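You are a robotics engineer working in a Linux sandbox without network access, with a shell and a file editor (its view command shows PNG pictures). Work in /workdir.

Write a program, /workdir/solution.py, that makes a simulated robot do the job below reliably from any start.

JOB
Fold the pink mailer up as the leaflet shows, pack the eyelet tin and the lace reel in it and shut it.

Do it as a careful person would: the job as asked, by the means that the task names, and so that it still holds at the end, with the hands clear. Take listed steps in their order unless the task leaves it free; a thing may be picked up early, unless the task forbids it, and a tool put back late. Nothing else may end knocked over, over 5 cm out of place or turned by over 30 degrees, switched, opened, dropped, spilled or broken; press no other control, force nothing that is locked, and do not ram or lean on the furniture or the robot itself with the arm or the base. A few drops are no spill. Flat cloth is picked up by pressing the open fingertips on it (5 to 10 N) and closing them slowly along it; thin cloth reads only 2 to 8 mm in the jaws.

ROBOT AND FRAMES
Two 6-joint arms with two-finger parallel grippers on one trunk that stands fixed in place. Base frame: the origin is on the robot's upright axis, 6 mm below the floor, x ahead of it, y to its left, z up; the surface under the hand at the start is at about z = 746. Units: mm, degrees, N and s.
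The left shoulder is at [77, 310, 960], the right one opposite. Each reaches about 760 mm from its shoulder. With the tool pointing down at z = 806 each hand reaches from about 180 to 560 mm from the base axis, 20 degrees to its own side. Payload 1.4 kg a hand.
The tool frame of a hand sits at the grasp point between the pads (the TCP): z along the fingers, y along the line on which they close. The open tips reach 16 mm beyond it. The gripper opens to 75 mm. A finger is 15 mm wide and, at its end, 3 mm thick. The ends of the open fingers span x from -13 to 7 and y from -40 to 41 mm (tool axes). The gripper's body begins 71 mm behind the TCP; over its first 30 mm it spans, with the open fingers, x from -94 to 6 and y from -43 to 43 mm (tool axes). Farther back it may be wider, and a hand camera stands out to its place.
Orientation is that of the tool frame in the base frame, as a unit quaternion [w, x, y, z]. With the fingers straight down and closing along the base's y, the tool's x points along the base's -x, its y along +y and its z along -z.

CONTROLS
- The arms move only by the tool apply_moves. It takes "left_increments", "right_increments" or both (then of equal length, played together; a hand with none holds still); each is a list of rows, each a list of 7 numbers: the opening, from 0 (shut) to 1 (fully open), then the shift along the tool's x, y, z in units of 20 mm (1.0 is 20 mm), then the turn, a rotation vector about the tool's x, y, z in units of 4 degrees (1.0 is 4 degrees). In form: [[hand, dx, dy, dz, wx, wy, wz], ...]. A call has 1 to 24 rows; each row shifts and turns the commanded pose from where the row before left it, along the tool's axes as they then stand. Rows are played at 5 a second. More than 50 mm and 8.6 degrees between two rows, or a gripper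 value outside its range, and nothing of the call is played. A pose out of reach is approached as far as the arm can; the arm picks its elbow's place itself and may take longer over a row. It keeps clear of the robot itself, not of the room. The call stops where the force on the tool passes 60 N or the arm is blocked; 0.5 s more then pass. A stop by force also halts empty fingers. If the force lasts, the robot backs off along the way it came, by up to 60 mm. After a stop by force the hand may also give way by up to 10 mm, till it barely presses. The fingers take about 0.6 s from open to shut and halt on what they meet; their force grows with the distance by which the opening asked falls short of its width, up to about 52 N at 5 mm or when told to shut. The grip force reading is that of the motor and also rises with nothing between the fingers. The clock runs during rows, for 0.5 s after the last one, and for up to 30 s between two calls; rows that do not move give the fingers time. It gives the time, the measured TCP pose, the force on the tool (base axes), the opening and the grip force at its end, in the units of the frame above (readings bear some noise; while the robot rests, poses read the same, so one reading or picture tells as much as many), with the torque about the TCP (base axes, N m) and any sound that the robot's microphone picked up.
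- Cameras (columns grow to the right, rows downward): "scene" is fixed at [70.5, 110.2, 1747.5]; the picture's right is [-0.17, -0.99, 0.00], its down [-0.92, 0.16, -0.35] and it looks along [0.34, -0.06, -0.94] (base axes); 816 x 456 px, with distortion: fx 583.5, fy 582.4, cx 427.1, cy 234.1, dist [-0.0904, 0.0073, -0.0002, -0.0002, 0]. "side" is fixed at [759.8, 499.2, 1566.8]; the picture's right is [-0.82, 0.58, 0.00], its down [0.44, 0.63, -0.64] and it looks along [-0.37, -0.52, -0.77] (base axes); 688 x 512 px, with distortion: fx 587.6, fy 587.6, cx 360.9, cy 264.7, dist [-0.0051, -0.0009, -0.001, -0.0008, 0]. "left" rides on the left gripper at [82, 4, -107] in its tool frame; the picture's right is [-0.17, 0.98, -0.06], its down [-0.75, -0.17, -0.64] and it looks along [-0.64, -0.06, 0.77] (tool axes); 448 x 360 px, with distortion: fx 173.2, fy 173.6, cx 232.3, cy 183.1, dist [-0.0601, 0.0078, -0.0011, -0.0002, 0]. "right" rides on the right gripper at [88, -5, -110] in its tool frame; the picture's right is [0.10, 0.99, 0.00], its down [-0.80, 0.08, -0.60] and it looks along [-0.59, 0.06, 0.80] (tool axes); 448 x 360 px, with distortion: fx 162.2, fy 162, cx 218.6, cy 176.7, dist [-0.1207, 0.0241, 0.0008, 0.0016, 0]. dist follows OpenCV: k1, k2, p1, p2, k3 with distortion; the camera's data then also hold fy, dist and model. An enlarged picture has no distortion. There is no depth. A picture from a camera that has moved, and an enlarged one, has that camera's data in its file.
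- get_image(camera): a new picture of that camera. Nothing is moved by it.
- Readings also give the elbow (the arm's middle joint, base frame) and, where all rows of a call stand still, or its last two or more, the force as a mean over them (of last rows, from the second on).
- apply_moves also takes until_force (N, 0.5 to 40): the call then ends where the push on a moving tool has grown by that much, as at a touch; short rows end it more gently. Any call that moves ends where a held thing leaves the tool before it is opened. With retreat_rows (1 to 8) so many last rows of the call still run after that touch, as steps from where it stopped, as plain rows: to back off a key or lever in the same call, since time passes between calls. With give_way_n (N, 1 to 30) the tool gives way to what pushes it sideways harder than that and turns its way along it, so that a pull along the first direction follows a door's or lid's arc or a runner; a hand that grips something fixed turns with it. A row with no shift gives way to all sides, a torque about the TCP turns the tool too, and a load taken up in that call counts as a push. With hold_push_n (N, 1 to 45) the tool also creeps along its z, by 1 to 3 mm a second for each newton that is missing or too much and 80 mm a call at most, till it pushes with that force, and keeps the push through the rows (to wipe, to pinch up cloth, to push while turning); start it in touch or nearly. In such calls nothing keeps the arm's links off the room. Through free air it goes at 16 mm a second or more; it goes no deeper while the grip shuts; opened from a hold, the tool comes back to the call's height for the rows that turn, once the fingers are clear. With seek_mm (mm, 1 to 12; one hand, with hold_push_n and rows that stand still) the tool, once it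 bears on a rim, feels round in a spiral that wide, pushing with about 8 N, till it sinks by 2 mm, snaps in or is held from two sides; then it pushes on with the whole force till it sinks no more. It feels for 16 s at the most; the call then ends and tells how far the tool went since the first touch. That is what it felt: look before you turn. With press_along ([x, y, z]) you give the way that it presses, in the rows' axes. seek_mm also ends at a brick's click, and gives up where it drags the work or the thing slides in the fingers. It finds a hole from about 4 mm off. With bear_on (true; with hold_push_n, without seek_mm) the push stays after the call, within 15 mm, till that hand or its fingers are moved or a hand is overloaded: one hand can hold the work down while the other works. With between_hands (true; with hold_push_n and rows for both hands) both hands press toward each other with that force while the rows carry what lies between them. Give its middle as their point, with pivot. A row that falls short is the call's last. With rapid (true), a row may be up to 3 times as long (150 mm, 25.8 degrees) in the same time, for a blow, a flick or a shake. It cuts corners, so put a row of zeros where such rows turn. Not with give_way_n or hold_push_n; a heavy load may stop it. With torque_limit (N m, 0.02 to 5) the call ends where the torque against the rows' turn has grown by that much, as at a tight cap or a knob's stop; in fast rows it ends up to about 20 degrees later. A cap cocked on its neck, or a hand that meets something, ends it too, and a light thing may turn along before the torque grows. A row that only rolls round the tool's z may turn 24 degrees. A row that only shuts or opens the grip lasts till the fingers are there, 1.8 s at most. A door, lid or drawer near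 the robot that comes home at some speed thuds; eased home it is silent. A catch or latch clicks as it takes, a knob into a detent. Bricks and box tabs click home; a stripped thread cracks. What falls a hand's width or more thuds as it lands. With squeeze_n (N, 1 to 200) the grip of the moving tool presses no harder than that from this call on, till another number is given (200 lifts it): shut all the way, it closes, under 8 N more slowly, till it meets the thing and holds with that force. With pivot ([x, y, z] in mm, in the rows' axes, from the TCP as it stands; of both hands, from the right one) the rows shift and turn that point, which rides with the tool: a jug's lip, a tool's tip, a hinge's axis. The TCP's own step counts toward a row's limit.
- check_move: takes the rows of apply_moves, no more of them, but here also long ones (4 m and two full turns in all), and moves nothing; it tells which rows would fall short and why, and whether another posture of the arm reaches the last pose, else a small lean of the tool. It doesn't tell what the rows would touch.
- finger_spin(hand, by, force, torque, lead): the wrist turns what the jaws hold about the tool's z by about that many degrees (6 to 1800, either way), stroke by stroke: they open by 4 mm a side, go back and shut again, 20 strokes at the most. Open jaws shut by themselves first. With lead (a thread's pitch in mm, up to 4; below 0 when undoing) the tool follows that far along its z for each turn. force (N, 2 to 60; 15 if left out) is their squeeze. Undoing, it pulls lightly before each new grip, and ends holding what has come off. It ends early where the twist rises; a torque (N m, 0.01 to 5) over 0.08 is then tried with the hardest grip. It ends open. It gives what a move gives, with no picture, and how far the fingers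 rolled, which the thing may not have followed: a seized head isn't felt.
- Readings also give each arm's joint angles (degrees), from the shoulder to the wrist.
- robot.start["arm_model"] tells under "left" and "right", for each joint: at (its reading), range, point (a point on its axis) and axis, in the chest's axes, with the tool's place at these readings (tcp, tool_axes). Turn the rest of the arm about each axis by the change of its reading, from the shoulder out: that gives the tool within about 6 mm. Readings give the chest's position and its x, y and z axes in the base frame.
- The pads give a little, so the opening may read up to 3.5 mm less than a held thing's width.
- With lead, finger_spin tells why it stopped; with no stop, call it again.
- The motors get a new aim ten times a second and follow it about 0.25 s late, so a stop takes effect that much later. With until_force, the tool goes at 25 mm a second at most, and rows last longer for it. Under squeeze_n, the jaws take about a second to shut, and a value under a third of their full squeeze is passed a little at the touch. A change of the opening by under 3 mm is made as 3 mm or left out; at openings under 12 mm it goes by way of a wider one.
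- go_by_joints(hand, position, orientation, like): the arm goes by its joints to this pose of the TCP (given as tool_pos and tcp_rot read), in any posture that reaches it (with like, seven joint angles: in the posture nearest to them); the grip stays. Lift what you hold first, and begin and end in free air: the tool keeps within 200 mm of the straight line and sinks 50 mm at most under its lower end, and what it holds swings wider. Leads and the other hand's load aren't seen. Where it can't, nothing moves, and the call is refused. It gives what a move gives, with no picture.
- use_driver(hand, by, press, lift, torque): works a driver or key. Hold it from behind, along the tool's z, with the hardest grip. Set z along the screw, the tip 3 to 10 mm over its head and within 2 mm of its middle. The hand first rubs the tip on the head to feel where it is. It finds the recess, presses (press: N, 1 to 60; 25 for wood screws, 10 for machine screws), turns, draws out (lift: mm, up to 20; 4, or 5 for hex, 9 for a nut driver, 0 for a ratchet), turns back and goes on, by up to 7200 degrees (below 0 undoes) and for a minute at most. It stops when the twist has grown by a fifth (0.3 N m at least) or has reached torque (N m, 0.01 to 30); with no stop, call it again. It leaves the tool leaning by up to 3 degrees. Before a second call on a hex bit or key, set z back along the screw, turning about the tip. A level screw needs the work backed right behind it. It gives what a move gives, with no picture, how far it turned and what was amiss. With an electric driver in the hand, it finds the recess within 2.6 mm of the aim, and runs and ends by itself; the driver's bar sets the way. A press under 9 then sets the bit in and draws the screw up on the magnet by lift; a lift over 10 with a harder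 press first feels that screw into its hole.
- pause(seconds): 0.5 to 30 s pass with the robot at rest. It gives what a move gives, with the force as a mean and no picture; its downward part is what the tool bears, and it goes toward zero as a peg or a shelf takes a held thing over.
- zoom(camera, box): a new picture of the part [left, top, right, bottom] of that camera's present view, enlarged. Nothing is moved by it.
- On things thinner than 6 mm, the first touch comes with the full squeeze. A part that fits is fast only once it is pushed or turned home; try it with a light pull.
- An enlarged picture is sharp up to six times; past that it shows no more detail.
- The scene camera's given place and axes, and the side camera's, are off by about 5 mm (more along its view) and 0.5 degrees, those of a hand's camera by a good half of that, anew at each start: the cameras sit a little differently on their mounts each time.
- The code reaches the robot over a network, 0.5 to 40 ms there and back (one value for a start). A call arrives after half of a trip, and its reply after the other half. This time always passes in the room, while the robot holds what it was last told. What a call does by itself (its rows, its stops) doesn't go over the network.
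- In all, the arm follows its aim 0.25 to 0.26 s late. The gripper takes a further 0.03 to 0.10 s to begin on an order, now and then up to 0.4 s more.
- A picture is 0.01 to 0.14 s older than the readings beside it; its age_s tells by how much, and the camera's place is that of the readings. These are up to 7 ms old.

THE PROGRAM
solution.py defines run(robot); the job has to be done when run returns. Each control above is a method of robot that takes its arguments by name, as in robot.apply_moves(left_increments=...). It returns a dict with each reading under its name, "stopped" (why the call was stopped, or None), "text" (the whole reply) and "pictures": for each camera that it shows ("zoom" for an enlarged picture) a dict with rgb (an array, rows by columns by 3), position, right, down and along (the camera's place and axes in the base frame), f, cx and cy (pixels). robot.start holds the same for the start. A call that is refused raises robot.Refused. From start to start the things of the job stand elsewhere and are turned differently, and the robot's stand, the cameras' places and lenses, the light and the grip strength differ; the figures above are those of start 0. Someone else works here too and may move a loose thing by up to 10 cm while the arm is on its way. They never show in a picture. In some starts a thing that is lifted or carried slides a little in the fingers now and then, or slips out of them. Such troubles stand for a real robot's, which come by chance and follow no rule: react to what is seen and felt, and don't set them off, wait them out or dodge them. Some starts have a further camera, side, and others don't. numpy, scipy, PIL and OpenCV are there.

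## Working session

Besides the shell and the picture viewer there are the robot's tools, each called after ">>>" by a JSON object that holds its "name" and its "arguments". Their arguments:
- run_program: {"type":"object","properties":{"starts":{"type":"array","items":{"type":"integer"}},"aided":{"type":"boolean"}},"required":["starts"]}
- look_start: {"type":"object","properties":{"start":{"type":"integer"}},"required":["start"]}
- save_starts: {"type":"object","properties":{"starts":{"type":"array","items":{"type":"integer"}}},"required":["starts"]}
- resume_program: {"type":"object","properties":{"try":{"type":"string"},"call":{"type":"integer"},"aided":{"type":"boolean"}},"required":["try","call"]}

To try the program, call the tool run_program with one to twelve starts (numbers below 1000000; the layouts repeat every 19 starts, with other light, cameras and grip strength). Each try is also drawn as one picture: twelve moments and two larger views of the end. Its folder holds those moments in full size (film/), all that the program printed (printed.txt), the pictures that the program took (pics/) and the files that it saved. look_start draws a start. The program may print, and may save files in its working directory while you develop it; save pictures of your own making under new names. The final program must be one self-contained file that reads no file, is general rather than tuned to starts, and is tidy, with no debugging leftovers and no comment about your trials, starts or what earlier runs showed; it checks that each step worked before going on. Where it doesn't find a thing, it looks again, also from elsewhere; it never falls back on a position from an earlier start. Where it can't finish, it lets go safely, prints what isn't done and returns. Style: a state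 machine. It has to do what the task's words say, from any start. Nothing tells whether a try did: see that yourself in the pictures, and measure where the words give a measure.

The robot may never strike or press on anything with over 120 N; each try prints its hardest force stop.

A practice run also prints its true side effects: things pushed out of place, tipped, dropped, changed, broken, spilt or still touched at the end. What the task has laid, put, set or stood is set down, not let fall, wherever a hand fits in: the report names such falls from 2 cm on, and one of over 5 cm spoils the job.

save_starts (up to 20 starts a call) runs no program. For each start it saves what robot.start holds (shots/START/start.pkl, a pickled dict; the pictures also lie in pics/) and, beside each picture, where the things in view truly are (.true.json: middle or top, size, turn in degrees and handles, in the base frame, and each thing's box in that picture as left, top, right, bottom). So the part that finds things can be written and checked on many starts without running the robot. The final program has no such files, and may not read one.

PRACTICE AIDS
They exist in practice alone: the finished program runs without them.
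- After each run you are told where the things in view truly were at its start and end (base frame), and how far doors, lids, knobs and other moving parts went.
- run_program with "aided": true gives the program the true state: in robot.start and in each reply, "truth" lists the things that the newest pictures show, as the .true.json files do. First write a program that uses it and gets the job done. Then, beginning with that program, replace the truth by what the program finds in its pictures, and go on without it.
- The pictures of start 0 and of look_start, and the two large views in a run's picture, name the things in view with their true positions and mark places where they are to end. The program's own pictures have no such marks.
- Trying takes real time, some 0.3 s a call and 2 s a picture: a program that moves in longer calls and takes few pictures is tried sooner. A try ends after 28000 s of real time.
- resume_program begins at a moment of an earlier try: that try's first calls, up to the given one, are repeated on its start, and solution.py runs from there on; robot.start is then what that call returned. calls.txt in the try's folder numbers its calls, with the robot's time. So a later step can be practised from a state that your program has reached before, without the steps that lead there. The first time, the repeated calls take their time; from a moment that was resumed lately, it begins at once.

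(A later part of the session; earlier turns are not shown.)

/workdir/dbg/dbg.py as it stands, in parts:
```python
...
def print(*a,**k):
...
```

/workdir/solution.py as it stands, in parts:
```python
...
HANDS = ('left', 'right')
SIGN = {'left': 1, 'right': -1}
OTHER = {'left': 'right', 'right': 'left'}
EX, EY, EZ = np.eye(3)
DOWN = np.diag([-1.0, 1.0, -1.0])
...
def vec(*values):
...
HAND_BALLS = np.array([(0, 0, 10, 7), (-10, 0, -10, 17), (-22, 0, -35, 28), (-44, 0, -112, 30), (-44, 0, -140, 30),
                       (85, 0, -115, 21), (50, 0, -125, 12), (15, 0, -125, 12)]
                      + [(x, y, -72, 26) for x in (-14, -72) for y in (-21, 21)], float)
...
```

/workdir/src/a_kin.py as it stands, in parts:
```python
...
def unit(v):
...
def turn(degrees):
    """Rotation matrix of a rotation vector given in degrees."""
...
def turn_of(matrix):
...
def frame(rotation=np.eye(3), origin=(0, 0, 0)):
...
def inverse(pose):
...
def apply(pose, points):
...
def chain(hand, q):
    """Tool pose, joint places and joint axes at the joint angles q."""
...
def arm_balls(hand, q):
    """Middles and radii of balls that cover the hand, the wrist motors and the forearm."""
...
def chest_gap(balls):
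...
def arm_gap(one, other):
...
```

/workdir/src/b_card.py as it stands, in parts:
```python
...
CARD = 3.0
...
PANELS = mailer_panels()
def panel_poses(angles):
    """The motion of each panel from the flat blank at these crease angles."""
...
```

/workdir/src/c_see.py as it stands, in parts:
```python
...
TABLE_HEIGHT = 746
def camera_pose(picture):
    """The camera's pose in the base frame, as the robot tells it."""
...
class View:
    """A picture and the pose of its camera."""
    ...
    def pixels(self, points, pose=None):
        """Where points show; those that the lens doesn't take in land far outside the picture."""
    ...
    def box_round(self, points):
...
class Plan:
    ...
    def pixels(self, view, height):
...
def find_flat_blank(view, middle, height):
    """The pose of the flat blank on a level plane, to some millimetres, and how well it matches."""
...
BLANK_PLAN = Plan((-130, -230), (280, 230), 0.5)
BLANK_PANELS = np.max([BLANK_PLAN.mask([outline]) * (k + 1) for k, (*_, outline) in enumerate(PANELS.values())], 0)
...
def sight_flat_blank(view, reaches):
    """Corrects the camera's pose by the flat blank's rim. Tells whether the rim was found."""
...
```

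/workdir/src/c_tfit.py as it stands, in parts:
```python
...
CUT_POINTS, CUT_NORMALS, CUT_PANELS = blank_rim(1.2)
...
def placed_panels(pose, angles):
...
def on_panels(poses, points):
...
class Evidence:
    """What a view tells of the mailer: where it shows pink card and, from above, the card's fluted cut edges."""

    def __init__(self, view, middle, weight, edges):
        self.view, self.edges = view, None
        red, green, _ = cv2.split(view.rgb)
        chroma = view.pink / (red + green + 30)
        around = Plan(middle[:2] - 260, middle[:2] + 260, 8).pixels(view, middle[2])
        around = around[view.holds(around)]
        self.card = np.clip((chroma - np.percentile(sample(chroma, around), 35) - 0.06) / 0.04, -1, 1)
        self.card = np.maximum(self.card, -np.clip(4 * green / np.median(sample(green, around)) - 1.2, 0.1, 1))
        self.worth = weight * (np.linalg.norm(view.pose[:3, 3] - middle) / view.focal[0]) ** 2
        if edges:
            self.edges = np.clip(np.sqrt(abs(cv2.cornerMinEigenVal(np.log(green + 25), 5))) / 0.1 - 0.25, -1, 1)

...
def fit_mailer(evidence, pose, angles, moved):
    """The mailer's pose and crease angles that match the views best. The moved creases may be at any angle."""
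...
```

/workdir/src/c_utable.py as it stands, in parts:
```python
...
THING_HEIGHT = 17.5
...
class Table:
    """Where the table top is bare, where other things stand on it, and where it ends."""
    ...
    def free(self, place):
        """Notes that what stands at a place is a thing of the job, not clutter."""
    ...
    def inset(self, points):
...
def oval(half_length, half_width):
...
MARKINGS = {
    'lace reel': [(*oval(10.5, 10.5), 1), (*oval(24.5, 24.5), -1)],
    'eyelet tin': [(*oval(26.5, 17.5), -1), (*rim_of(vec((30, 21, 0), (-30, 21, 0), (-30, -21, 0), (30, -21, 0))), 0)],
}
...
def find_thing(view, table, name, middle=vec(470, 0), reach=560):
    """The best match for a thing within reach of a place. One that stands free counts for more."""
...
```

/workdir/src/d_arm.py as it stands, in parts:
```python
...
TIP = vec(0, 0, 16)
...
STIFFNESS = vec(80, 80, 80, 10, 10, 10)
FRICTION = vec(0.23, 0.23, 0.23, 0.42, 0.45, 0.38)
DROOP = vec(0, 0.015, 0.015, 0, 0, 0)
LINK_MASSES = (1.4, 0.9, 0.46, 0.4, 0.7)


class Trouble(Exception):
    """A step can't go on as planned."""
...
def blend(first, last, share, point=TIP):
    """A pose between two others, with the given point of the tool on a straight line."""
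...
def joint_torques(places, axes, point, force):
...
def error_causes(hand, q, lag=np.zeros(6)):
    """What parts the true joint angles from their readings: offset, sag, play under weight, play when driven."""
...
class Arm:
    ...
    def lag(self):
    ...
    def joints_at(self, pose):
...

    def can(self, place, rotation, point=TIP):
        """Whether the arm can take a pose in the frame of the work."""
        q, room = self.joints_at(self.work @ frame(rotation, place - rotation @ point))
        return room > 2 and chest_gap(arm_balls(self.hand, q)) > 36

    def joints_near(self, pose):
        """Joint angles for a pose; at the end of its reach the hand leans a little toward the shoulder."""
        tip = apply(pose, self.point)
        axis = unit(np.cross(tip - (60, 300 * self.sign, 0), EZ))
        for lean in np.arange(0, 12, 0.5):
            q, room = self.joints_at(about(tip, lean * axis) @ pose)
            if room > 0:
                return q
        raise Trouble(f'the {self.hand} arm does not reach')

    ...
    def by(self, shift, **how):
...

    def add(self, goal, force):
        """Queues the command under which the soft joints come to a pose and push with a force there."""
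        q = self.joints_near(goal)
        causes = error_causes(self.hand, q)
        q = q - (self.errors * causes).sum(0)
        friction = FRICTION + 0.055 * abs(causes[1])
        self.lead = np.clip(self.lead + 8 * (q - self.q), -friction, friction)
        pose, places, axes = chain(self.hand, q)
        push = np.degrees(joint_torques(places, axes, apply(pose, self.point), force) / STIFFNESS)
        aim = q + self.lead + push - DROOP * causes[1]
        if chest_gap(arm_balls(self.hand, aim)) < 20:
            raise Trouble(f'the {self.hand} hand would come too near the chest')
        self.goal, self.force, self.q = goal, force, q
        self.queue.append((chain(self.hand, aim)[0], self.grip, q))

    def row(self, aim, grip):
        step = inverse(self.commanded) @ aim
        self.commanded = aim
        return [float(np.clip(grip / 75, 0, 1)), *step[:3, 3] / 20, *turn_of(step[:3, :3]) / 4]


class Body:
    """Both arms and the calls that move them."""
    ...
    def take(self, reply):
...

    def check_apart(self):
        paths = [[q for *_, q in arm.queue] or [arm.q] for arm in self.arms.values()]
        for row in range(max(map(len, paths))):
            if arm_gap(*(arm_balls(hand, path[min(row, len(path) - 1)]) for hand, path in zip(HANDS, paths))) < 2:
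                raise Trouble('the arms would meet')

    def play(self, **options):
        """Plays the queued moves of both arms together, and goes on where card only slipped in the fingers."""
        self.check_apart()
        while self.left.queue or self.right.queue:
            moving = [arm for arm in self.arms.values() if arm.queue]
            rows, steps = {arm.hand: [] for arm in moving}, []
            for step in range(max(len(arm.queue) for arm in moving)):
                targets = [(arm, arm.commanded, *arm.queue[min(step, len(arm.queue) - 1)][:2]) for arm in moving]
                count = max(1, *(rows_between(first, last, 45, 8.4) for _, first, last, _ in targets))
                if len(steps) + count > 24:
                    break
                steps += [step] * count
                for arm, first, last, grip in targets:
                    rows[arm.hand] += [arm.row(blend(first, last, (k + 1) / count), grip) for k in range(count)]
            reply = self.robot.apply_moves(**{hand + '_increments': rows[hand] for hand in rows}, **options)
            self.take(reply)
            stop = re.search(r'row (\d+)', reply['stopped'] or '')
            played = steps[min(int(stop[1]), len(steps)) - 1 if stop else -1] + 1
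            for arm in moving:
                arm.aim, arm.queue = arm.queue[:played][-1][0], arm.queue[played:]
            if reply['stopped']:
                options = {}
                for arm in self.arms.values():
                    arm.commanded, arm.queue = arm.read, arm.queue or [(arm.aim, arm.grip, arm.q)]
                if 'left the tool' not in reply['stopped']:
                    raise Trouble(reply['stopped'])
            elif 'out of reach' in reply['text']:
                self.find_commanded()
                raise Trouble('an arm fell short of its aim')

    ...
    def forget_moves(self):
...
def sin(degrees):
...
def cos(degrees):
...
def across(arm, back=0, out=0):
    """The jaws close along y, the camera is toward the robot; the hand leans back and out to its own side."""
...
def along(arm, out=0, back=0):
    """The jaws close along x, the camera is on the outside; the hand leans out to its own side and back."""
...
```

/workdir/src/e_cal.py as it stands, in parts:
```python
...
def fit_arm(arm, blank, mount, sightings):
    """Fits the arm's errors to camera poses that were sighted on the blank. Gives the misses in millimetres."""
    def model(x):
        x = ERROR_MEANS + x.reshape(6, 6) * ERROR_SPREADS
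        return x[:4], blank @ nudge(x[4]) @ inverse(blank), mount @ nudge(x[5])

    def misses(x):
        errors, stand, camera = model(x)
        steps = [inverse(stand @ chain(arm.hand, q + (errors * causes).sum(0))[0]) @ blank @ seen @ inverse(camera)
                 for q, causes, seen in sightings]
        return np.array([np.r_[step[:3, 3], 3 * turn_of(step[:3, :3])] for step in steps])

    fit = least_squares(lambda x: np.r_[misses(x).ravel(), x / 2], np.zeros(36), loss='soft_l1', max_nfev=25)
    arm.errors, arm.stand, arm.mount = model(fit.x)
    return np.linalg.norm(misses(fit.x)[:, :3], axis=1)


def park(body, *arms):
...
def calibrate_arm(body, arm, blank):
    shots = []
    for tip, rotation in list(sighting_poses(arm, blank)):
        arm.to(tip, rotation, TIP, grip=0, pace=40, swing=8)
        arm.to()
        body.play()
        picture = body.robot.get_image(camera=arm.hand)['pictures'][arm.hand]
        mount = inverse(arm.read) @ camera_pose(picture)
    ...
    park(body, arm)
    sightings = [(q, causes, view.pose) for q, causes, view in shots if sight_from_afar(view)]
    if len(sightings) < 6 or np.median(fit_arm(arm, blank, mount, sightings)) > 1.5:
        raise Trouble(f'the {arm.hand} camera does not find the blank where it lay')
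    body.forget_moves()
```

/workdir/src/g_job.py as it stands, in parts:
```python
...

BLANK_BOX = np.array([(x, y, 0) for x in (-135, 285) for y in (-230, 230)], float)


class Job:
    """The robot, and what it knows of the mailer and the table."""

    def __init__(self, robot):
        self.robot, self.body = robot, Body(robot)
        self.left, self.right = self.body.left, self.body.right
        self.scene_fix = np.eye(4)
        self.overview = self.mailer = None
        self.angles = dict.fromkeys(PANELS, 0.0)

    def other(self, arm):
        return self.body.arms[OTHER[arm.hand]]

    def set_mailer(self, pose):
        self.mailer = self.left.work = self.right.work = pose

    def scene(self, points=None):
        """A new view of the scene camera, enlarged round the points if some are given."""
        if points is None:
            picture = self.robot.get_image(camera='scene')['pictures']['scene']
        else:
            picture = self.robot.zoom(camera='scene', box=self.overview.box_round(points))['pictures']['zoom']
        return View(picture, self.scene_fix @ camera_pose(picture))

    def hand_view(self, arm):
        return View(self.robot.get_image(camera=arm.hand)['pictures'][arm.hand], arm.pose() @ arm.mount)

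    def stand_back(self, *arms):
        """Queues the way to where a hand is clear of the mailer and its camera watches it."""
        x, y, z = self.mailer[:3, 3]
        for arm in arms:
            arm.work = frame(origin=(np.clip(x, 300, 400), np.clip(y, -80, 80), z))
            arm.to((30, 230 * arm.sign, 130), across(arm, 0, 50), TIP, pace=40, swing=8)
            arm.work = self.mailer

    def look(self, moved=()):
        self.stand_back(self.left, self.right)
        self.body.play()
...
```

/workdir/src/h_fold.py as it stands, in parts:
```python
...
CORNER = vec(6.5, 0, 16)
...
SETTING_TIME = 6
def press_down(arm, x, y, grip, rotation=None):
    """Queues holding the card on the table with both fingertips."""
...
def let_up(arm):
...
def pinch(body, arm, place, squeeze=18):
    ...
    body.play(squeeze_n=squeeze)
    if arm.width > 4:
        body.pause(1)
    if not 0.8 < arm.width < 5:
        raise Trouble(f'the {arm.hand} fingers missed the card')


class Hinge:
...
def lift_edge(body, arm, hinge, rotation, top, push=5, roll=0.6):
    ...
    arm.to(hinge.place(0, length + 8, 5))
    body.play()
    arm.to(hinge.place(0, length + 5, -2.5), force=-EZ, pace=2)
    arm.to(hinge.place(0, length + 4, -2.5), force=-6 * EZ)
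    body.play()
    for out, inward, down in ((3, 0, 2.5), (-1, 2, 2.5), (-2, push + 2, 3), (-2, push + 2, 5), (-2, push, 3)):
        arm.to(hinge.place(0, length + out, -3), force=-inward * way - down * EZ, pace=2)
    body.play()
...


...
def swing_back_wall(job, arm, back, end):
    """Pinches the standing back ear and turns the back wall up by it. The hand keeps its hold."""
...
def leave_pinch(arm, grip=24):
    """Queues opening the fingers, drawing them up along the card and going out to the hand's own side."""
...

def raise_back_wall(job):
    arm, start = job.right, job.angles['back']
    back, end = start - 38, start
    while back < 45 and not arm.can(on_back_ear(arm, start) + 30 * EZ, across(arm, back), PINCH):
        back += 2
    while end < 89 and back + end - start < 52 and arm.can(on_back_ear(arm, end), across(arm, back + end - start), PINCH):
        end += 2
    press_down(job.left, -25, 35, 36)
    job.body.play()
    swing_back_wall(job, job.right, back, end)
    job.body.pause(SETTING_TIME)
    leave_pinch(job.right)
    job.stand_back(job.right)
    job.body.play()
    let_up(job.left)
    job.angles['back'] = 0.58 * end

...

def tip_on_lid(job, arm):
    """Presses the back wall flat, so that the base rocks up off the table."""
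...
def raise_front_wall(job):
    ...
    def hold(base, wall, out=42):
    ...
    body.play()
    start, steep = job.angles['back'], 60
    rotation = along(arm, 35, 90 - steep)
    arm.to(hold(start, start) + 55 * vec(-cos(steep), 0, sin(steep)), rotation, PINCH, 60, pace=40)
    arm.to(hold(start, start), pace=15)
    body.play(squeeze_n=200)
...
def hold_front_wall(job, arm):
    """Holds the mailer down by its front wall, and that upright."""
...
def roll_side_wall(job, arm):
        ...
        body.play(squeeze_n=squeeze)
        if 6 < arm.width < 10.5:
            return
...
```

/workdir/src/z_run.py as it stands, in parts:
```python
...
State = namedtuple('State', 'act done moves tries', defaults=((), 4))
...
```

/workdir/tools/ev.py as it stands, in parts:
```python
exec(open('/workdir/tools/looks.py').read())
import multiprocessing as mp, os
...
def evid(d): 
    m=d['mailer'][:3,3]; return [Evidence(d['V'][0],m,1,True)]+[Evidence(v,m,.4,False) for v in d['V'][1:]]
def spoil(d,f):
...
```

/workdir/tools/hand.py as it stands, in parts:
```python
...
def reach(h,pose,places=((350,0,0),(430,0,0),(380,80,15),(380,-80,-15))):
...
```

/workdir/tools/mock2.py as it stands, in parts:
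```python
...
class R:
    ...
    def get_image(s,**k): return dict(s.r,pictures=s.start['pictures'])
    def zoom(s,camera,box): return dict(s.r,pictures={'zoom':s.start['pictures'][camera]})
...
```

```bash
cd /workdir; python3 - <<'E'
def sub(f,*pairs):
    s=open(f).read()
    for a,b in zip(pairs[::2],pairs[1::2]):
        assert s.count(a)==1,(f,a,s.count(a)); s=s.replace(a,b)
    open(f,'w').write(s)
def cut(f,a,b,new):
    s=open(f).read(); i=s.index(a); j=s.index(b,i) if b else len(s); open(f,'w').write(s[:i]+new+s[j:])
open('tools/ed.py','w').write('''def sub(f,*pairs):
    s=open(f).read()
    for a,b in zip(pairs[::2],pairs[1::2]):
        assert s.count(a)==1,(f,a,s.count(a)); s=s.replace(a,b)
    open(f,'w').write(s)
def cut(f,a,b,new):
    s=open(f).read(); i=s.index(a); j=s.index(b,i) if b else len(s); open(f,'w').write(s[:i]+new+s[j:])
''')
sub('src/c_utable.py',"oval(10.5, 10.5), 1), (*oval(24.5, 24.5)","oval(11.3, 11.3), 1), (*oval(25.8, 25.8)","oval(26.5, 17.5)","oval(27.5, 18)")
cut('src/d_arm.py',"    def can(self","    def joints_near",'''    def holds(self, least, most):
        return least < self.width < most

    def balls(self, q):
        middles, radii = arm_balls(self.hand, q)
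        return apply(self.stand, middles), radii

''')
cut('src/d_arm.py',"    def add(self","    def row(self",'''    def read_joints(self, q):
        """What the joints read where they truly have these angles, and the torques of the arm's weight."""
        causes = error_causes(self.hand, q)
        return q - (self.errors * causes).sum(0), causes[1]

    def yielding(self, q, point, force):
        """How far the soft joints give way when a point of the tool pushes with a force."""
        pose, places, axes = chain(self.hand, q)
        return np.degrees(joint_torques(places, axes, apply(pose, point), force) / STIFFNESS)

    def add(self, goal, force):
        """Queues the command under which the arm comes to a pose and pushes with a force there."""
        q, weight = self.read_joints(self.joints_near(goal))
        friction = FRICTION + 0.055 * abs(weight)
        self.lead = np.clip(self.lead + 8 * (q - self.q), -friction, friction)
        for share in (1, 0.8, 0.6, 0.3, 0):
            aim = q + self.lead + self.yielding(q, self.point, force * (share, share, 1)) - DROOP * weight
            if chest_gap(arm_balls(self.hand, aim)) > CHEST_ROOM:
                self.goal, self.force, self.q = goal, force, q
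                self.queue.append((chain(self.hand, aim)[0], self.grip, q))
                return
        raise Trouble(f'the {self.hand} hand would come too near the chest')

''')
sub('src/d_arm.py',"LINK_MASSES = (1.4, 0.9, 0.46, 0.4, 0.7)\n","LINK_MASSES = (1.4, 0.9, 0.46, 0.4, 0.7)\nCHEST_ROOM = 22\n")
cut('src/d_arm.py',"    def check_apart","    def play",'''    def check_apart(self):
        paths = [[arm.balls(2 * q - arm.read_joints(q)[0]) for *_, q in arm.queue or [(arm.q,)]] for arm in self.arms.values()]
        for row in range(max(map(len, paths))):
            if arm_gap(*(path[min(row, len(path) - 1)] for path in paths)) < -4:
                raise Trouble('the arms would meet')

''')
# calibration
sub('src/e_cal.py','''    """Fits the arm's errors to camera poses that were sighted on the blank. Gives the misses in millimetres."""''','''    """Fits the arm's errors to camera poses that were sighted on the blank. Also gives the misses in millimetres."""''',
'''    arm.errors, arm.stand, arm.mount = model(fit.x)
    return np.linalg.norm(misses(fit.x)[:, :3], axis=1)''','''    return model(fit.x), np.linalg.norm(misses(fit.x)[:, :3], axis=1)''',
'''    if len(sightings) < 6 or np.median(fit_arm(arm, blank, mount, sightings)) > 1.5:
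        raise Trouble(f'the {arm.hand} camera does not find the blank where it lay')
    body.forget_moves()''','''    if len(sightings) >= 6:
        model, misses = fit_arm(arm, blank, mount, sightings)
        if np.median(misses) < 1.5:
            return model
    raise Trouble(f'the {arm.hand} camera does not find the blank where it lay')''')
# folding
sub('src/h_fold.py','''    if arm.width > 4:
        body.pause(1)
    if not 0.8 < arm.width < 5:''','''    if not arm.holds(0.8, 4):
        body.pause(1)
    if not arm.holds(0.8, 5):''',"if 6 < arm.width < 10.5:","if arm.holds(6, 10.5):",
'''    body.play()
    job.set_mailer(frame(origin=(380, -20, job.mailer[2, 3])))
    arm.to(hold(0, 95), along(arm, 35, -5), pace=8, swing=2)
    body.play()
''','''    job.angles.update(base=0, back=start)
    body.play()
''','''    body.play()
    start, steep = job.angles['back'], 60
''','''    start, steep = job.angles['back'], 60
    job.angles.update(base=start)
    body.play()
''')
cut('src/h_fold.py',"def raise_back_wall","def tip_on_lid",'''def raise_back_wall(job):
    start = job.angles['back']
    back = max(start - 38, -8)
    press_down(job.left, -25, 35, 36)
    job.body.play()
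    swing_back_wall(job, job.right, back, start + 50 - back)
    job.body.pause(SETTING_TIME)
    leave_pinch(job.right)
    job.stand_back(job.right)
    job.body.play()
    let_up(job.left)
    job.angles['back'] *= 0.45


''')
cut('src/g_job.py',"BLANK_BOX =",None,'''BLANK_BOX = np.array([(x, y, 0) for x in (-135, 285) for y in (-230, 230)], float)
BLANK_DOTS = np.argwhere(BLANK_PANELS[::24, ::24]) * 24
DOT_PANELS = np.r_[CUT_PANELS[::3], BLANK_PANELS[tuple(BLANK_DOTS.T)] - 1]
DOT_POINTS = np.vstack([CUT_POINTS[::3], BLANK_PLAN.xy[tuple(BLANK_DOTS.T)] @ np.eye(2, 3)])
GOOD_MATCH = 0.65


class Job:
    """The robot, and what it knows of the mailer, the table and the things to pack."""

    def __init__(self, robot):
        self.robot, self.body = robot, Body(robot)
        self.left, self.right = self.body.left, self.body.right
        self.scene_fix = np.eye(4)
        self.overview = self.mailer = self.table = None
        self.angles = dict.fromkeys(PANELS, 0.0)
        self.things = dict.fromkeys(MARKINGS)
        self.packed = {}

    def other(self, arm):
        return self.body.arms[OTHER[arm.hand]]

    def set_mailer(self, pose):
        self.mailer = self.left.work = self.right.work = pose

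    def card(self):
        """Points all over the mailer as it stands."""
        return on_panels(placed_panels(self.mailer, self.angles)[DOT_PANELS], DOT_POINTS)

    def loose_things(self):
        return {name: thing for name, thing in self.things.items() if thing and name not in self.packed}

    def scene(self, points=None):
        """A new view of the scene camera, enlarged round the points if some are given."""
        if points is None:
            picture = self.robot.get_image(camera='scene')['pictures']['scene']
        else:
            picture = self.robot.zoom(camera='scene', box=self.overview.box_round(points))['pictures']['zoom']
        return View(picture, self.scene_fix @ camera_pose(picture))

    def hand_view(self, arm):
        return View(self.robot.get_image(camera=arm.hand)['pictures'][arm.hand], arm.pose() @ arm.mount)

    def stand_back(self, *arms):
        """Queues the way to where a hand is clear of the mailer and its camera watches it."""
        x, y, z = self.mailer[:3, 3]
        for arm in arms:
            arm.work = frame(origin=(np.clip(x, 300, 400), np.clip(y, -80, 80), z))
            arm.to((30, 230 * arm.sign, 130), across(arm, 0, 50), TIP, pace=40, swing=8)
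            arm.work = self.mailer

    def see_mailer(self, moved):
        """The mailer's pose and crease angles by new views, and those views."""
        views = [self.scene(apply(self.mailer, np.vstack([BLANK_BOX, (50, 0, 230)]))),
                 self.hand_view(self.left), self.hand_view(self.right)]
        evidence = [Evidence(view, self.mailer[:3, 3], view is views[0]) for view in views]
        return *fit_mailer(evidence, self.mailer, self.angles, moved), views

    def glance(self, crease):
        """Looks where the mailer has got to while a hand holds it by this panel."""
        pose, angles, _ = self.see_mailer([crease])
        if np.linalg.norm(pose[:3, 3] - self.mailer[:3, 3]) < 20:
            self.set_mailer(pose)
            self.angles[crease] = angles[crease]

    def look(self, moved=()):
        """Takes the hands clear and looks at the mailer and the things."""
        self.stand_back(self.left, self.right)
        self.body.play()
        pose, self.angles, views = self.see_mailer(moved)
        self.set_mailer(pose)
        for name, thing in self.loose_things().items():
            if not any(self.spot(name, view, thing.place, 170) for view in views):
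                self.spot(name, self.scene())

    def spot(self, name, view, *near):
        """Looks for a thing in a view, and notes where it is. Tells whether it was found."""
        thing = find_thing(view, self.table, name, *near)
        self.things[name] = thing if thing.match > GOOD_MATCH else None
        x, y, _ = apply(inverse(self.mailer), thing.place)
        if self.things[name] and abs(x) < 35 and abs(y) < 55 and min(self.angles[hand + ' outer'] for hand in HANDS) > 80:
            self.packed[name] = y
        return bool(self.things[name])


def sight_blank(job, rough):
    """The flat blank's pose as the scene camera sees it."""
    view = job.scene(apply(rough, BLANK_BOX))
    told, view.pose = view.pose, inverse(rough) @ view.pose
    if not sight_flat_blank(view, (16, 8, 5, 3, 2)):
        raise Trouble('the flat mailer is not where it was seen')
    return told @ inverse(view.pose)


def survey(job):
    """Finds the flat blank, calibrates the scene camera and both arms on it, and maps the table."""
    park(job.body, job.left, job.right)
    job.overview = job.scene()
    rough, score = find_flat_blank(job.overview, vec(400, 0), TABLE_HEIGHT)
    if score < 12:
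        raise Trouble('the flat mailer is not in sight')
    seen = sight_blank(job, rough)
    blank = frame(turn(turn_of(seen[:3, :3]) * EZ), seen[:3, 3])
    fix = blank @ inverse(seen)
    job.scene_fix, job.overview.pose = fix @ job.scene_fix, fix @ job.overview.pose
    for arm in (job.left, job.right):
        model = calibrate_arm(job.body, arm, blank)
        if abs(apply(sight_blank(job, blank), BLANK_BOX) - apply(blank, BLANK_BOX))[:, :2].max() > 3:
            raise Trouble('the flat mailer was moved')
        arm.errors, arm.stand, arm.mount = model
        job.body.forget_moves()
    job.overview = job.scene()
    job.table = Table(job.overview, blank)
    job.set_mailer(blank)
    for name in job.things:
        if job.spot(name, job.overview):
            job.table.free(job.things[name].place)


def seek_things(job):
    """Looks for missing things with the arms out of the way, then enlarged, then from the hands."""
    def views():
        park(job.body, job.left, job.right)
        yield job.scene()
        for x, y in itertools.product((330, 580), (0, 280, -280)):
            if job.overview.holds(job.overview.pixels((x, y, job.table.height))):
                yield job.scene(vec(x, y, job.table.height) + 180 * vec((1, 1, 0), (1, -1, 0), (-1, 1, 0), (-1, -1, 0)))
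        for arm in (job.left, job.right):
            for x, y in ((300, 400), (430, 380), (430, 230)):
                arm.to((x, y * arm.sign, job.table.height + 130), DOWN, TIP, 74, pace=40)
                job.body.play()
                yield job.hand_view(arm)

    for view in views():
        if all([job.things[name] or job.spot(name, view) for name in job.things]):
            return
''')
sub('src/c_tfit.py',"def __init__(self, view, middle, weight, edges):","def __init__(self, view, middle, from_above):","self.worth = weight * (","self.worth = (1 if from_above else 0.4) * (","        if edges:\n","        if from_above:\n")
sub('tools/ev.py',"m,1,True","m,True","m,.4,False","m,False")
E
cat > src/i_room.py <<'E'


# ---------------------------------------------------------------- making room for a step

HOME = vec(390, -30)
AMPLE = 10
THING_RADIUS = {'lace reel': 27, 'eyelet tin': 38}
ON_TABLE = vec((-40, 60, 0), (-40, -60, 0), (40, 78, 0), (40, -78, 0))


class DryArm(Arm):
    """An arm that only notes where its moves end."""

    def __init__(self, arm):
        vars(self).update(vars(arm), queue=[], stop=None)

    def pose(self):
        return self.goal

    def holds(self, least, most):
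        return True

    def add(self, goal, force):
        self.goal, self.force = goal, force
        self.queue.append(self.stop)

    def to(self, *where, **how):
        super().to(*where, **how)
        self.stop = self.queue[-1] = (self, self.goal, self.point, self.force)


class Rehearsal(Job):
    """A step that is gone through without moving, to tell by how many millimetres it clears its limits."""

    def __init__(self, job, act, avoid=()):
        vars(self).update(vars(job), body=self, angles=dict(job.angles), things=dict(job.things), news='')
        self.arms = {hand: DryArm(arm) for hand, arm in job.body.arms.items()}
        self.left, self.right = self.arms.values()
        self.avoid, self.stages, self.shapes = avoid, {}, {}
        act(self)
        self.play()
        self.stages, self.shapes = list(self.stages.values()), np.vstack(list(self.shapes.values()))

    def play(self, **_):
        paths = [arm.queue or [arm.stop] for arm in self.arms.values()]
        for row in range(max(map(len, paths))):
            stops = [stop for path in paths if (stop := path[min(row, len(path) - 1)])]
            self.stages[tuple(map(id, stops))] = stops
        self.shapes[(*self.angles.values(), *self.mailer.flat)] = self.card()
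        self.left.queue, self.right.queue = [], []

    def stand_back(self, *arms):
        for arm in arms:
            arm.stop = None
            arm.queue.append(None)

    def pause(self, _):
        pass

    glance = pause

    def stage_margin(self, stops, motion):
        margins, both = [AMPLE], []
        for arm, goal, point, force in stops:
            q, room = arm.joints_at(motion @ goal)
            read = arm.read_joints(q)[0]
            middles, radii = arm.balls(q)
            both.append((middles, radii))
            margins += [2 * room + 4, chest_gap(arm_balls(arm.hand, read + arm.yielding(read, point, force))) - CHEST_ROOM - 4,
                        (self.table.gaps(middles) - radii).min() + 12]
            if len(self.avoid):
                margins.append((cdist(middles, self.avoid).min(1) - radii).min())
        return min(margins + [arm_gap(*both) + 4] if len(both) == 2 else margins)

    def card_margin(self, motion):
        return min(self.table.gaps(apply(motion, self.shapes)).min() + 12,
                   self.table.inset(apply(motion @ self.mailer, ON_TABLE)).min())

    def margin(self, floor=-np.inf, motion=np.eye(4)):
        """The margin with the mailer moved; the reckoning ends as soon as it is under the floor."""
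        margin = self.card_margin(motion)
        for index, stops in enumerate(list(self.stages)):
            if margin <= floor:
                break
            if (less := self.stage_margin(stops, motion)) < margin:
                margin = less
                self.stages.insert(0, self.stages.pop(index))
        return margin

    def low_points(self):
        """Points where card or a hand comes as low as the things' tops."""
        hands = [apply(goal, HAND_BALLS[:, :3]) + HAND_BALLS[:, 3:] * unit((x, y, -1))
                 for stops in self.stages for _, goal, *_ in stops for x in (-1, 1) for y in (-1, 1)]
        points = np.vstack([self.shapes, *hands])
        return points[points[:, 2] < self.table.height + THING_HEIGHT + 6]


def choose(options, cost, margin):
    """The option whose margin, less its cost, is greatest, and that margin."""
    best = (-np.inf, None, -np.inf)
    for option in sorted(options, key=cost):
        floor = best[0] + cost(option)
        if floor >= AMPLE:
            break
        if (value := min(margin(option, floor), AMPLE)) > floor:
            best = (value - cost(option), option, value)
    return best[1:]


def raised_card(job):
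    card = job.card()
    return card[card[:, 2] > job.table.height + 14]


def way_to(job, spot, count):
    return [blend(job.mailer, spot, share, vec(60, 0, 0)) for share in np.arange(1, count + 1) / count]


def best_spot(job, rehearsal):
    """The mailer's pose that suits a step best of those that it can be slid to, and its margin."""
    card, back = job.card(), inverse(job.mailer)
    now = min(job.table.gaps(card).min(), -2)

    def margin(spot, floor):
        value = rehearsal.margin(floor, spot @ back)
        for pose in way_to(job, spot, 6) if value > floor else ():
            value = min(value, job.table.gaps(apply(pose @ back, card)).min() - now + 15)
        return value

    spots = [frame(turn(yaw * EZ), (x, y, job.mailer[2, 3]))
             for x in range(260, 441, 10) for y in range(-150, 121, 20) for yaw in range(-20, 21, 5)]
    return choose(spots, lambda spot: np.linalg.norm(spot[:2, 3] - HOME) / 25 + 8 * abs(spot[1, 0]), margin)


SLIDE_HOLDS = [('base', -30, 0), ('lid', 150, 0)] + [
    (panel if ' ' not in panel else hand + panel, x, y * s) for hand, s in SIGN.items()
    for panel, x, y in ((' outer', 0, 115), (' inner', 0, 175), (' back ear', 75, 95), (' wing', 160, 90), ('front', -80, 60))]


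def slide_under_fingers(job, spot, holds):
    """Slides the mailer over the table under the fingertips of both hands."""
    heading = turn(-(turn_of(job.mailer[:3, :3]) + turn_of(spot[:3, :3])) / 2)
    hands = [(arm, vec(x, y, CARD / 2), heading @ along(arm, 28)) for arm, (_, x, y) in zip((job.left, job.right), holds)]
    for arm, place, rotation in hands:
        press_down(arm, *place[:2], 22, rotation)
        job.body.play()
    for pose in way_to(job, spot, 4):
        steps = [apply(inverse(job.mailer) @ pose, place) - place for _, place, _ in hands]
        job.set_mailer(pose)
        for (arm, place, rotation), step in zip(hands, steps):
            arm.to(place, rotation, force=2.5 * unit(step) - 12 * EZ, rows=int(np.linalg.norm(steps, axis=1).max() / 6) + 1)
    job.body.play()
    for arm, *_ in hands:
        arm.to(arm.place(), force=-8 * EZ)
        let_up(arm)


def slide_by_front_wall(job, spot, arm):
    hold_front_wall(job, arm)
    held = inverse(job.mailer) @ arm.goal
    for pose in way_to(job, spot, 4):
        job.set_mailer(pose)
        arm.to(apply(held, arm.point), held[:3, :3], pace=8, swing=2)
    job.body.play()
    leave_pinch(arm)


def shift_mailer(job, spot):
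    poses, avoid = panel_poses(job.angles), raised_card(job)
    holds = [(panel, x, y) for panel, x, y in SLIDE_HOLDS if abs(apply(poses[panel], (x, y, 0))[2]) < 8
             and min(job.table.inset(apply(pose, [(x, y, 0)]))[0] for pose in (job.mailer, spot)) > 20]
    pairs = [(a, b) for a in holds for b in holds if np.hypot(a[1] - b[1], a[2] - b[2]) > 150 and a[2] >= b[2]]
    if job.angles['front'] > 70 or not pairs:
        arm, _ = choose([job.left, job.right], lambda arm: 0, lambda arm, floor: Rehearsal(
            job, lambda dry: slide_by_front_wall(dry, spot, dry.arms[arm.hand])).margin(floor))
        slide_by_front_wall(job, spot, arm)
    else:
        pair, _ = choose(pairs, lambda pair: sum('outer' not in panel for panel, *_ in pair), lambda pair, floor: Rehearsal(
            job, lambda dry: slide_under_fingers(dry, spot, pair), avoid).margin(floor))
        slide_under_fingers(job, spot, pair)


# ---------------------------------------------------------------- moving and packing the things

GRASP = vec(0, 0, 10)
PACK_LEAN = 35
Grasp = namedtuple('Grasp', 'hand heading lean width askew')


def shoulder_bearing(hand, place):
    return np.degrees(np.arctan2(place[1] - 300 * SIGN[hand], place[0] - 60))


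def grasps(job, name, leans):
    """The ways to take a thing that are within reach. The tin squares itself up in jaws that are a little askew."""
    thing = job.things[name]
    for hand, lean, off in itertools.product(HANDS, leans, range(-180, 180, 10)):
        heading, askew, width = (thing.yaw + off + 180) % 360 - 180, 0, 49
        if 'tin' in name:
            askew, width = abs((off + 45) % 90 - 45), 42 if abs(cos(off)) > 0.7 else 60
        grasp, arm = Grasp(hand, heading, lean, width * thing.scale, askew), job.body.arms[hand]
        rotation = turn(heading * EZ) @ across(arm, lean)
        if askew <= (20 if width < 50 else 0) and abs(heading - shoulder_bearing(hand, thing.place)) < 100:
            if arm.joints_at(frame(rotation, thing.place + 10 * EZ - rotation @ GRASP))[1] > -8:
                yield grasp


def awkwardness(grasp, place):
    return (abs(grasp.heading - shoulder_bearing(grasp.hand, place)) / 40 + grasp.askew / 5 + abs(grasp.lean - 30) / 10
            + 4 * (grasp.width > 55) - SIGN[grasp.hand] * place[1] / 100)


def over(arm, place, heading, lean, height, **how):
    """Queues bringing the jaws to a thing's place on the table, or so much higher."""
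    arm.work = np.eye(4)
    low = 1.5 + (CORNER - GRASP) @ vec(sin(lean), 0, cos(lean))
    arm.to(place + (low + height) * EZ, turn(heading * EZ) @ across(arm, lean), GRASP, **how)


def carry_low(job, name, grasp, place, heading):
    """Queues carrying a thing close over the table."""
    arm, start = job.body.arms[grasp.hand], job.things[name].place
    way = np.linspace(start, place, 30)
    gaps = [np.linalg.norm(way - thing.place, axis=1) - 35 for other, thing in job.loose_things().items() if other != name]
    height = 14 if np.min([job.table.gaps(way), *gaps]) > 36 else 30
    for share in np.linspace(0, 1, 5):
        over(arm, start + share * (place - start), grasp.heading + share * (heading - grasp.heading), grasp.lean, height, pace=20)


def fetch_margin(job, name, grasp, place, heading, floor):
    def act(dry):
        for height in (60, 0):
            over(dry.arms[grasp.hand], job.things[name].place, grasp.heading, grasp.lean, height)
        carry_low(dry, name, grasp, place, heading)

    fingers = job.things[name].place + np.outer((-42, 42), turn(grasp.heading * EZ) @ EY)
    rehearsal = Rehearsal(job, act, raised_card(job))
    margins = (rehearsal.stage_margin(stops, np.eye(4)) for stops in rehearsal.stages)
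    return min(job.table.gaps(fingers).min() + 8, *margins) if floor < AMPLE else floor


def pick_up(job, name, grasp):
    """Looks at the thing once more from over it, and takes it."""
    body, arm, thing = job.body, job.body.arms[grasp.hand], job.things[name]
    park(body, job.other(arm))
    over(arm, thing.place, grasp.heading, grasp.lean, 60, grip=74, pace=40)
    arm.to()
    body.play(squeeze_n=200)
    near = find_thing(job.hand_view(arm), job.table, name, thing.place, 90)
    if near.match < GOOD_MATCH - 0.15 or np.linalg.norm(near.place - thing.place) > 15:
        raise Trouble(f'the {name} is no longer where it lay')
    job.things[name] = near
    over(arm, near.place, grasp.heading, grasp.lean, 24)
    body.play()
    over(arm, near.place + arm.lag() / 2, grasp.heading, grasp.lean, 0, pace=8)
    arm.to(grip=0, rows=7)
    body.play(squeeze_n=18)
    if not arm.holds(grasp.width - 9, grasp.width + 7):
        raise Trouble(f'the {arm.hand} fingers missed the {name}')


def carry_out(job, name, grasp):
    """Plays the queued moves of a hand that holds a thing."""
    job.body.play(loaded=True)
    if not job.body.arms[grasp.hand].holds(grasp.width - 10, grasp.width + 8):
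        raise Trouble(f'the {name} has slipped')


def set_aside(job, name, zone):
    """Puts a thing where it is clear of these points and easy to take."""
    start = job.things[name].place
    others = [thing.place for other, thing in job.loose_things().items() if other != name]

    def best_place(hand):
        s = SIGN[hand]
        places = vec(*itertools.product(range(280, 621, 10), s * np.arange(160, 461, 10), [start[2]]))
        room = np.min([job.table.gaps(places) - 48, job.table.inset(places) - 45, cdist(places, zone).min(1) - 55,
                       *(np.linalg.norm(places - other, axis=1) - 100 for other in others)], 0)
        far = np.linalg.norm(places[:, :2] - HOME - (110, 260 * s), axis=1) + 0.3 * np.linalg.norm(places - start, axis=1)
        worth = np.minimum(room, AMPLE) - far / 25
        return places[worth.argmax()], worth.max()

    def goal(grasp):
        place = places[grasp.hand][0]
        return place, shoulder_bearing(grasp.hand, place) - 45 * SIGN[grasp.hand] * (grasp.width > 55)

    places = {hand: best_place(hand) for hand in HANDS}
    grasp, _ = choose(grasps(job, name, (10, 20, 30, 38, 45)), lambda grasp: awkwardness(grasp, start) - places[grasp.hand][1],
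                      lambda grasp, floor: fetch_margin(job, name, grasp, *goal(grasp), floor))
    if grasp is None:
        raise Trouble(f'the {name} is out of reach')
    arm, (place, heading) = job.body.arms[grasp.hand], goal(grasp)
    pick_up(job, name, grasp)
    carry_low(job, name, grasp, place, heading)
    over(arm, place, heading, grasp.lean, 0, pace=7)
    carry_out(job, name, grasp)
    arm.to(grip=74, rows=4)
    arm.by(60 * EZ)
    job.things[name] = job.things[name]._replace(place=place)


def pack_grasp(job, name, tray):
    """The best grasp from which a thing can go straight into a tray at this pose, and its margin."""
    place = job.things[name].place
    return choose([grasp for grasp in grasps(job, name, [PACK_LEAN]) if grasp.width < 55 or 'reel' in name],
                  lambda grasp: awkwardness(grasp, place),
                  lambda grasp, floor: fetch_margin(job, name, grasp, *beside(tray, grasp.hand), floor))


def beside(tray, hand):
    return apply(tray, (-5, 185 * SIGN[hand], -CARD / 2)), turn_of(tray[:3, :3])[2]


def pack(job, name):
    """Lowers a thing into the free half of the tray. The hand leans toward the middle to stay clear of the wall."""
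    grasp, margin = pack_grasp(job, name, job.mailer)
    if margin < -3:
        set_aside(job, name, job.card())
        return
    arm = job.body.arms[grasp.hand]
    side = -np.sign(sum(job.packed.values())) or arm.sign
    pick_up(job, name, grasp)
    carry_low(job, name, grasp, *beside(job.mailer, grasp.hand))
    carry_out(job, name, grasp)
    arm.work, y = job.mailer, side * (52 - arm.width / 2)
    arm.to((-5, 140 * arm.sign, 92))
    arm.to((0, y, 90), across(arm, PACK_LEAN, -8 * side * arm.sign))
    arm.to((2, y, 45), pace=15)
    carry_out(job, name, grasp)
    arm.to(vec(2, y, 19) + arm.lag() / 2, pace=7)
    carry_out(job, name, grasp)
    arm.to(grip=arm.width + 7, rows=4)
    arm.by(25 * EZ, pace=8)
    arm.to((-5, y, 95))
    arm.to((-15, 200 * arm.sign, 105), across(arm, PACK_LEAN))
    job.things[name] = job.things[name]._replace(place=apply(job.mailer, (2, y, 0)))
E
python3 - <<'E'
exec(open('/workdir/tools/ed.py').read())
import os; os.chdir('/workdir')
sub('src/d_arm.py',"def play(self, **options):","def play(self, loaded=False, **options):","if 'left the tool' not in reply['stopped']:","if loaded or 'left the tool' not in reply['stopped']:")
cut('src/z_run.py',"State = ",None,'''State = namedtuple('State', 'act done moves tries folds', defaults=((), 4, True))


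def at_least(**least):
    return lambda job: all(job.angles[name] >= angle for name, angle in least.items())


def either(*tests):
    return lambda job: any(test(job) for test in tests)


def side_states(hand):
    """The states that fold one side of the mailer, with the hand of that side."""
    def by_hand(act):
        return lambda job: act(job, job.body.arms[hand])

    def folded(panel, angle, or_else):
        return either(at_least(**{f'{hand} {panel}': angle}), or_else), [f'{hand} {panel}']

    def creased(job):
        return job.angles[wall[1]] + job.angles[wall[2]] >= (25 if job.angles[wall[0]] >= 35 else 75)

    wall = [f'{hand} {panel}' for panel in ('outer', 'top', 'inner')]
    locked = at_least(**{wall[0]: 82})
    return {
        'back ear': State(by_hand(fold_back_ear), *folded('back ear', 75, at_least(back=20)), 6),
        'front ear': State(by_hand(fold_front_ear), *folded('front ear', 62, creased)),
        'outer wall': State(by_hand(lift_side_wall), either(creased, locked), wall),
        'inner wall': State(by_hand(lock_side_wall), locked, wall + ['back'], 5),
        'wing': State(by_hand(fold_wing), *folded('wing', 84, at_least(flap=25))),
    }


def packing(name):
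    return State(lambda job: pack(job, name), lambda job: name in job.packed, tries=7, folds=False)


LEFT, RIGHT = side_states('left'), side_states('right')
STATES = {
    'find the blank': State(survey, lambda job: job.mailer is not None, folds=False),
    'fold the left back ear': LEFT['back ear'],
    'fold the right back ear': RIGHT['back ear'],
    'raise the back wall': State(raise_back_wall, either(at_least(back=31), at_least(front=30)), ['back'], 5),
    'lift the front wall': State(raise_front_wall, at_least(front=30), ['base', 'front']),
    'stand the front wall up': State(fold_front_wall, at_least(front=74), ['front']),
    'fold the right front ear': RIGHT['front ear'],
    'fold the left front ear': LEFT['front ear'],
    'raise the left outer wall': LEFT['outer wall'],
    'lock the left inner wall': LEFT['inner wall'],
    'raise the right outer wall': RIGHT['outer wall'],
    'lock the right inner wall': RIGHT['inner wall'],
    'pack the eyelet tin': packing('eyelet tin'),
    'pack the lace reel': packing('lace reel'),
    'fold the left wing': LEFT['wing'],
    'fold the right wing': RIGHT['wing'],
    'crease the tuck flap': State(crease_flap, at_least(flap=38), ['flap']),
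    'shut the lid': State(tuck_flap, at_least(lid=86, flap=80), ['lid', 'flap']),
}


def states_left(job):
    return [name for name, state in STATES.items() if not state.done(job)]


def preparations(job, state, failures):
    """The names and acts of what has to come before a state: finding things, moving them aside, shifting the mailer."""
    if job.mailer is not None and not all(job.things.values()):
        yield 'look for the things', seek_things
    if not state.folds:
        return
    rehearsal, spot, back = Rehearsal(job, state.act), job.mailer, inverse(job.mailer)
    if (margin := rehearsal.margin()) < 4 + 3 * failures:
        better, better_margin = best_spot(job, rehearsal)
        spot = better if better_margin > margin + 3 else spot
    card = job.card()
    low = card[card[:, 2] < job.table.height + THING_HEIGHT + 6]
    zone = np.vstack([apply(spot @ back, rehearsal.low_points()), *(apply(pose @ back, low) for pose in way_to(job, spot, 8))])
    for name, thing in job.loose_things().items():
        behind_lid = job.angles['back'] < 10 and abs(thing.place[1] - spot[1, 3]) < 185
        if behind_lid or np.linalg.norm((zone - thing.place)[:, :2], axis=1).min() < THING_RADIUS[name] + 4:
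            yield f'move the {name} aside', lambda job, name=name: set_aside(job, name, np.vstack([zone, low]))
    if spot is not job.mailer:
        yield 'shift the mailer', lambda job: shift_mailer(job, spot)


def let_go(job):
    """Eases both hands off whatever they touch, and draws them back and up."""
    body = job.body
    for _ in range(3):
        with contextlib.suppress(Trouble, job.robot.Refused):
            body.forget_moves()
            for arm in body.arms.values():
                arm.to(point=TIP, grip=max(arm.width + 7, 26), rows=3)
                with contextlib.suppress(Trouble):
                    arm.by(-40 * arm.goal[:3, 2] @ arm.work[:3, :3], pace=10)
                with contextlib.suppress(Trouble):
                    arm.by(70 * EZ)
            body.play(squeeze_n=200)
            return


def perform(job, name, act, moves):
    """Carries an act out and looks at what came of it."""
    try:
        act(job)
        job.look(moves)
    except (Trouble, job.robot.Refused) as trouble:
        print(f'{name}: {trouble}')
        let_go(job)
        if job.mailer is not None:
            with contextlib.suppress(Trouble, job.robot.Refused):
                job.look(moves)


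def work(job):
    """The machine's state is always the first one that the cameras don't show as done."""
    tries = Counter()
    while (left := states_left(job)) and tries[name := left[0]] < STATES[name].tries:
        state = STATES[name]
        for step, act in preparations(job, state, tries[name]):
            if tries[name, tries[name], step] < 3:
                tries[name, tries[name], step] += 1
                perform(job, step, act, ())
                break
        else:
            tries[name] += 1
            perform(job, name, state.act, state.moves)
    print('Not done: ' + ', '.join(left) if left else 'The mailer is folded, packed and shut.')


def run(robot):
    work(Job(robot))
''')
E
```

```text
(no output)
```

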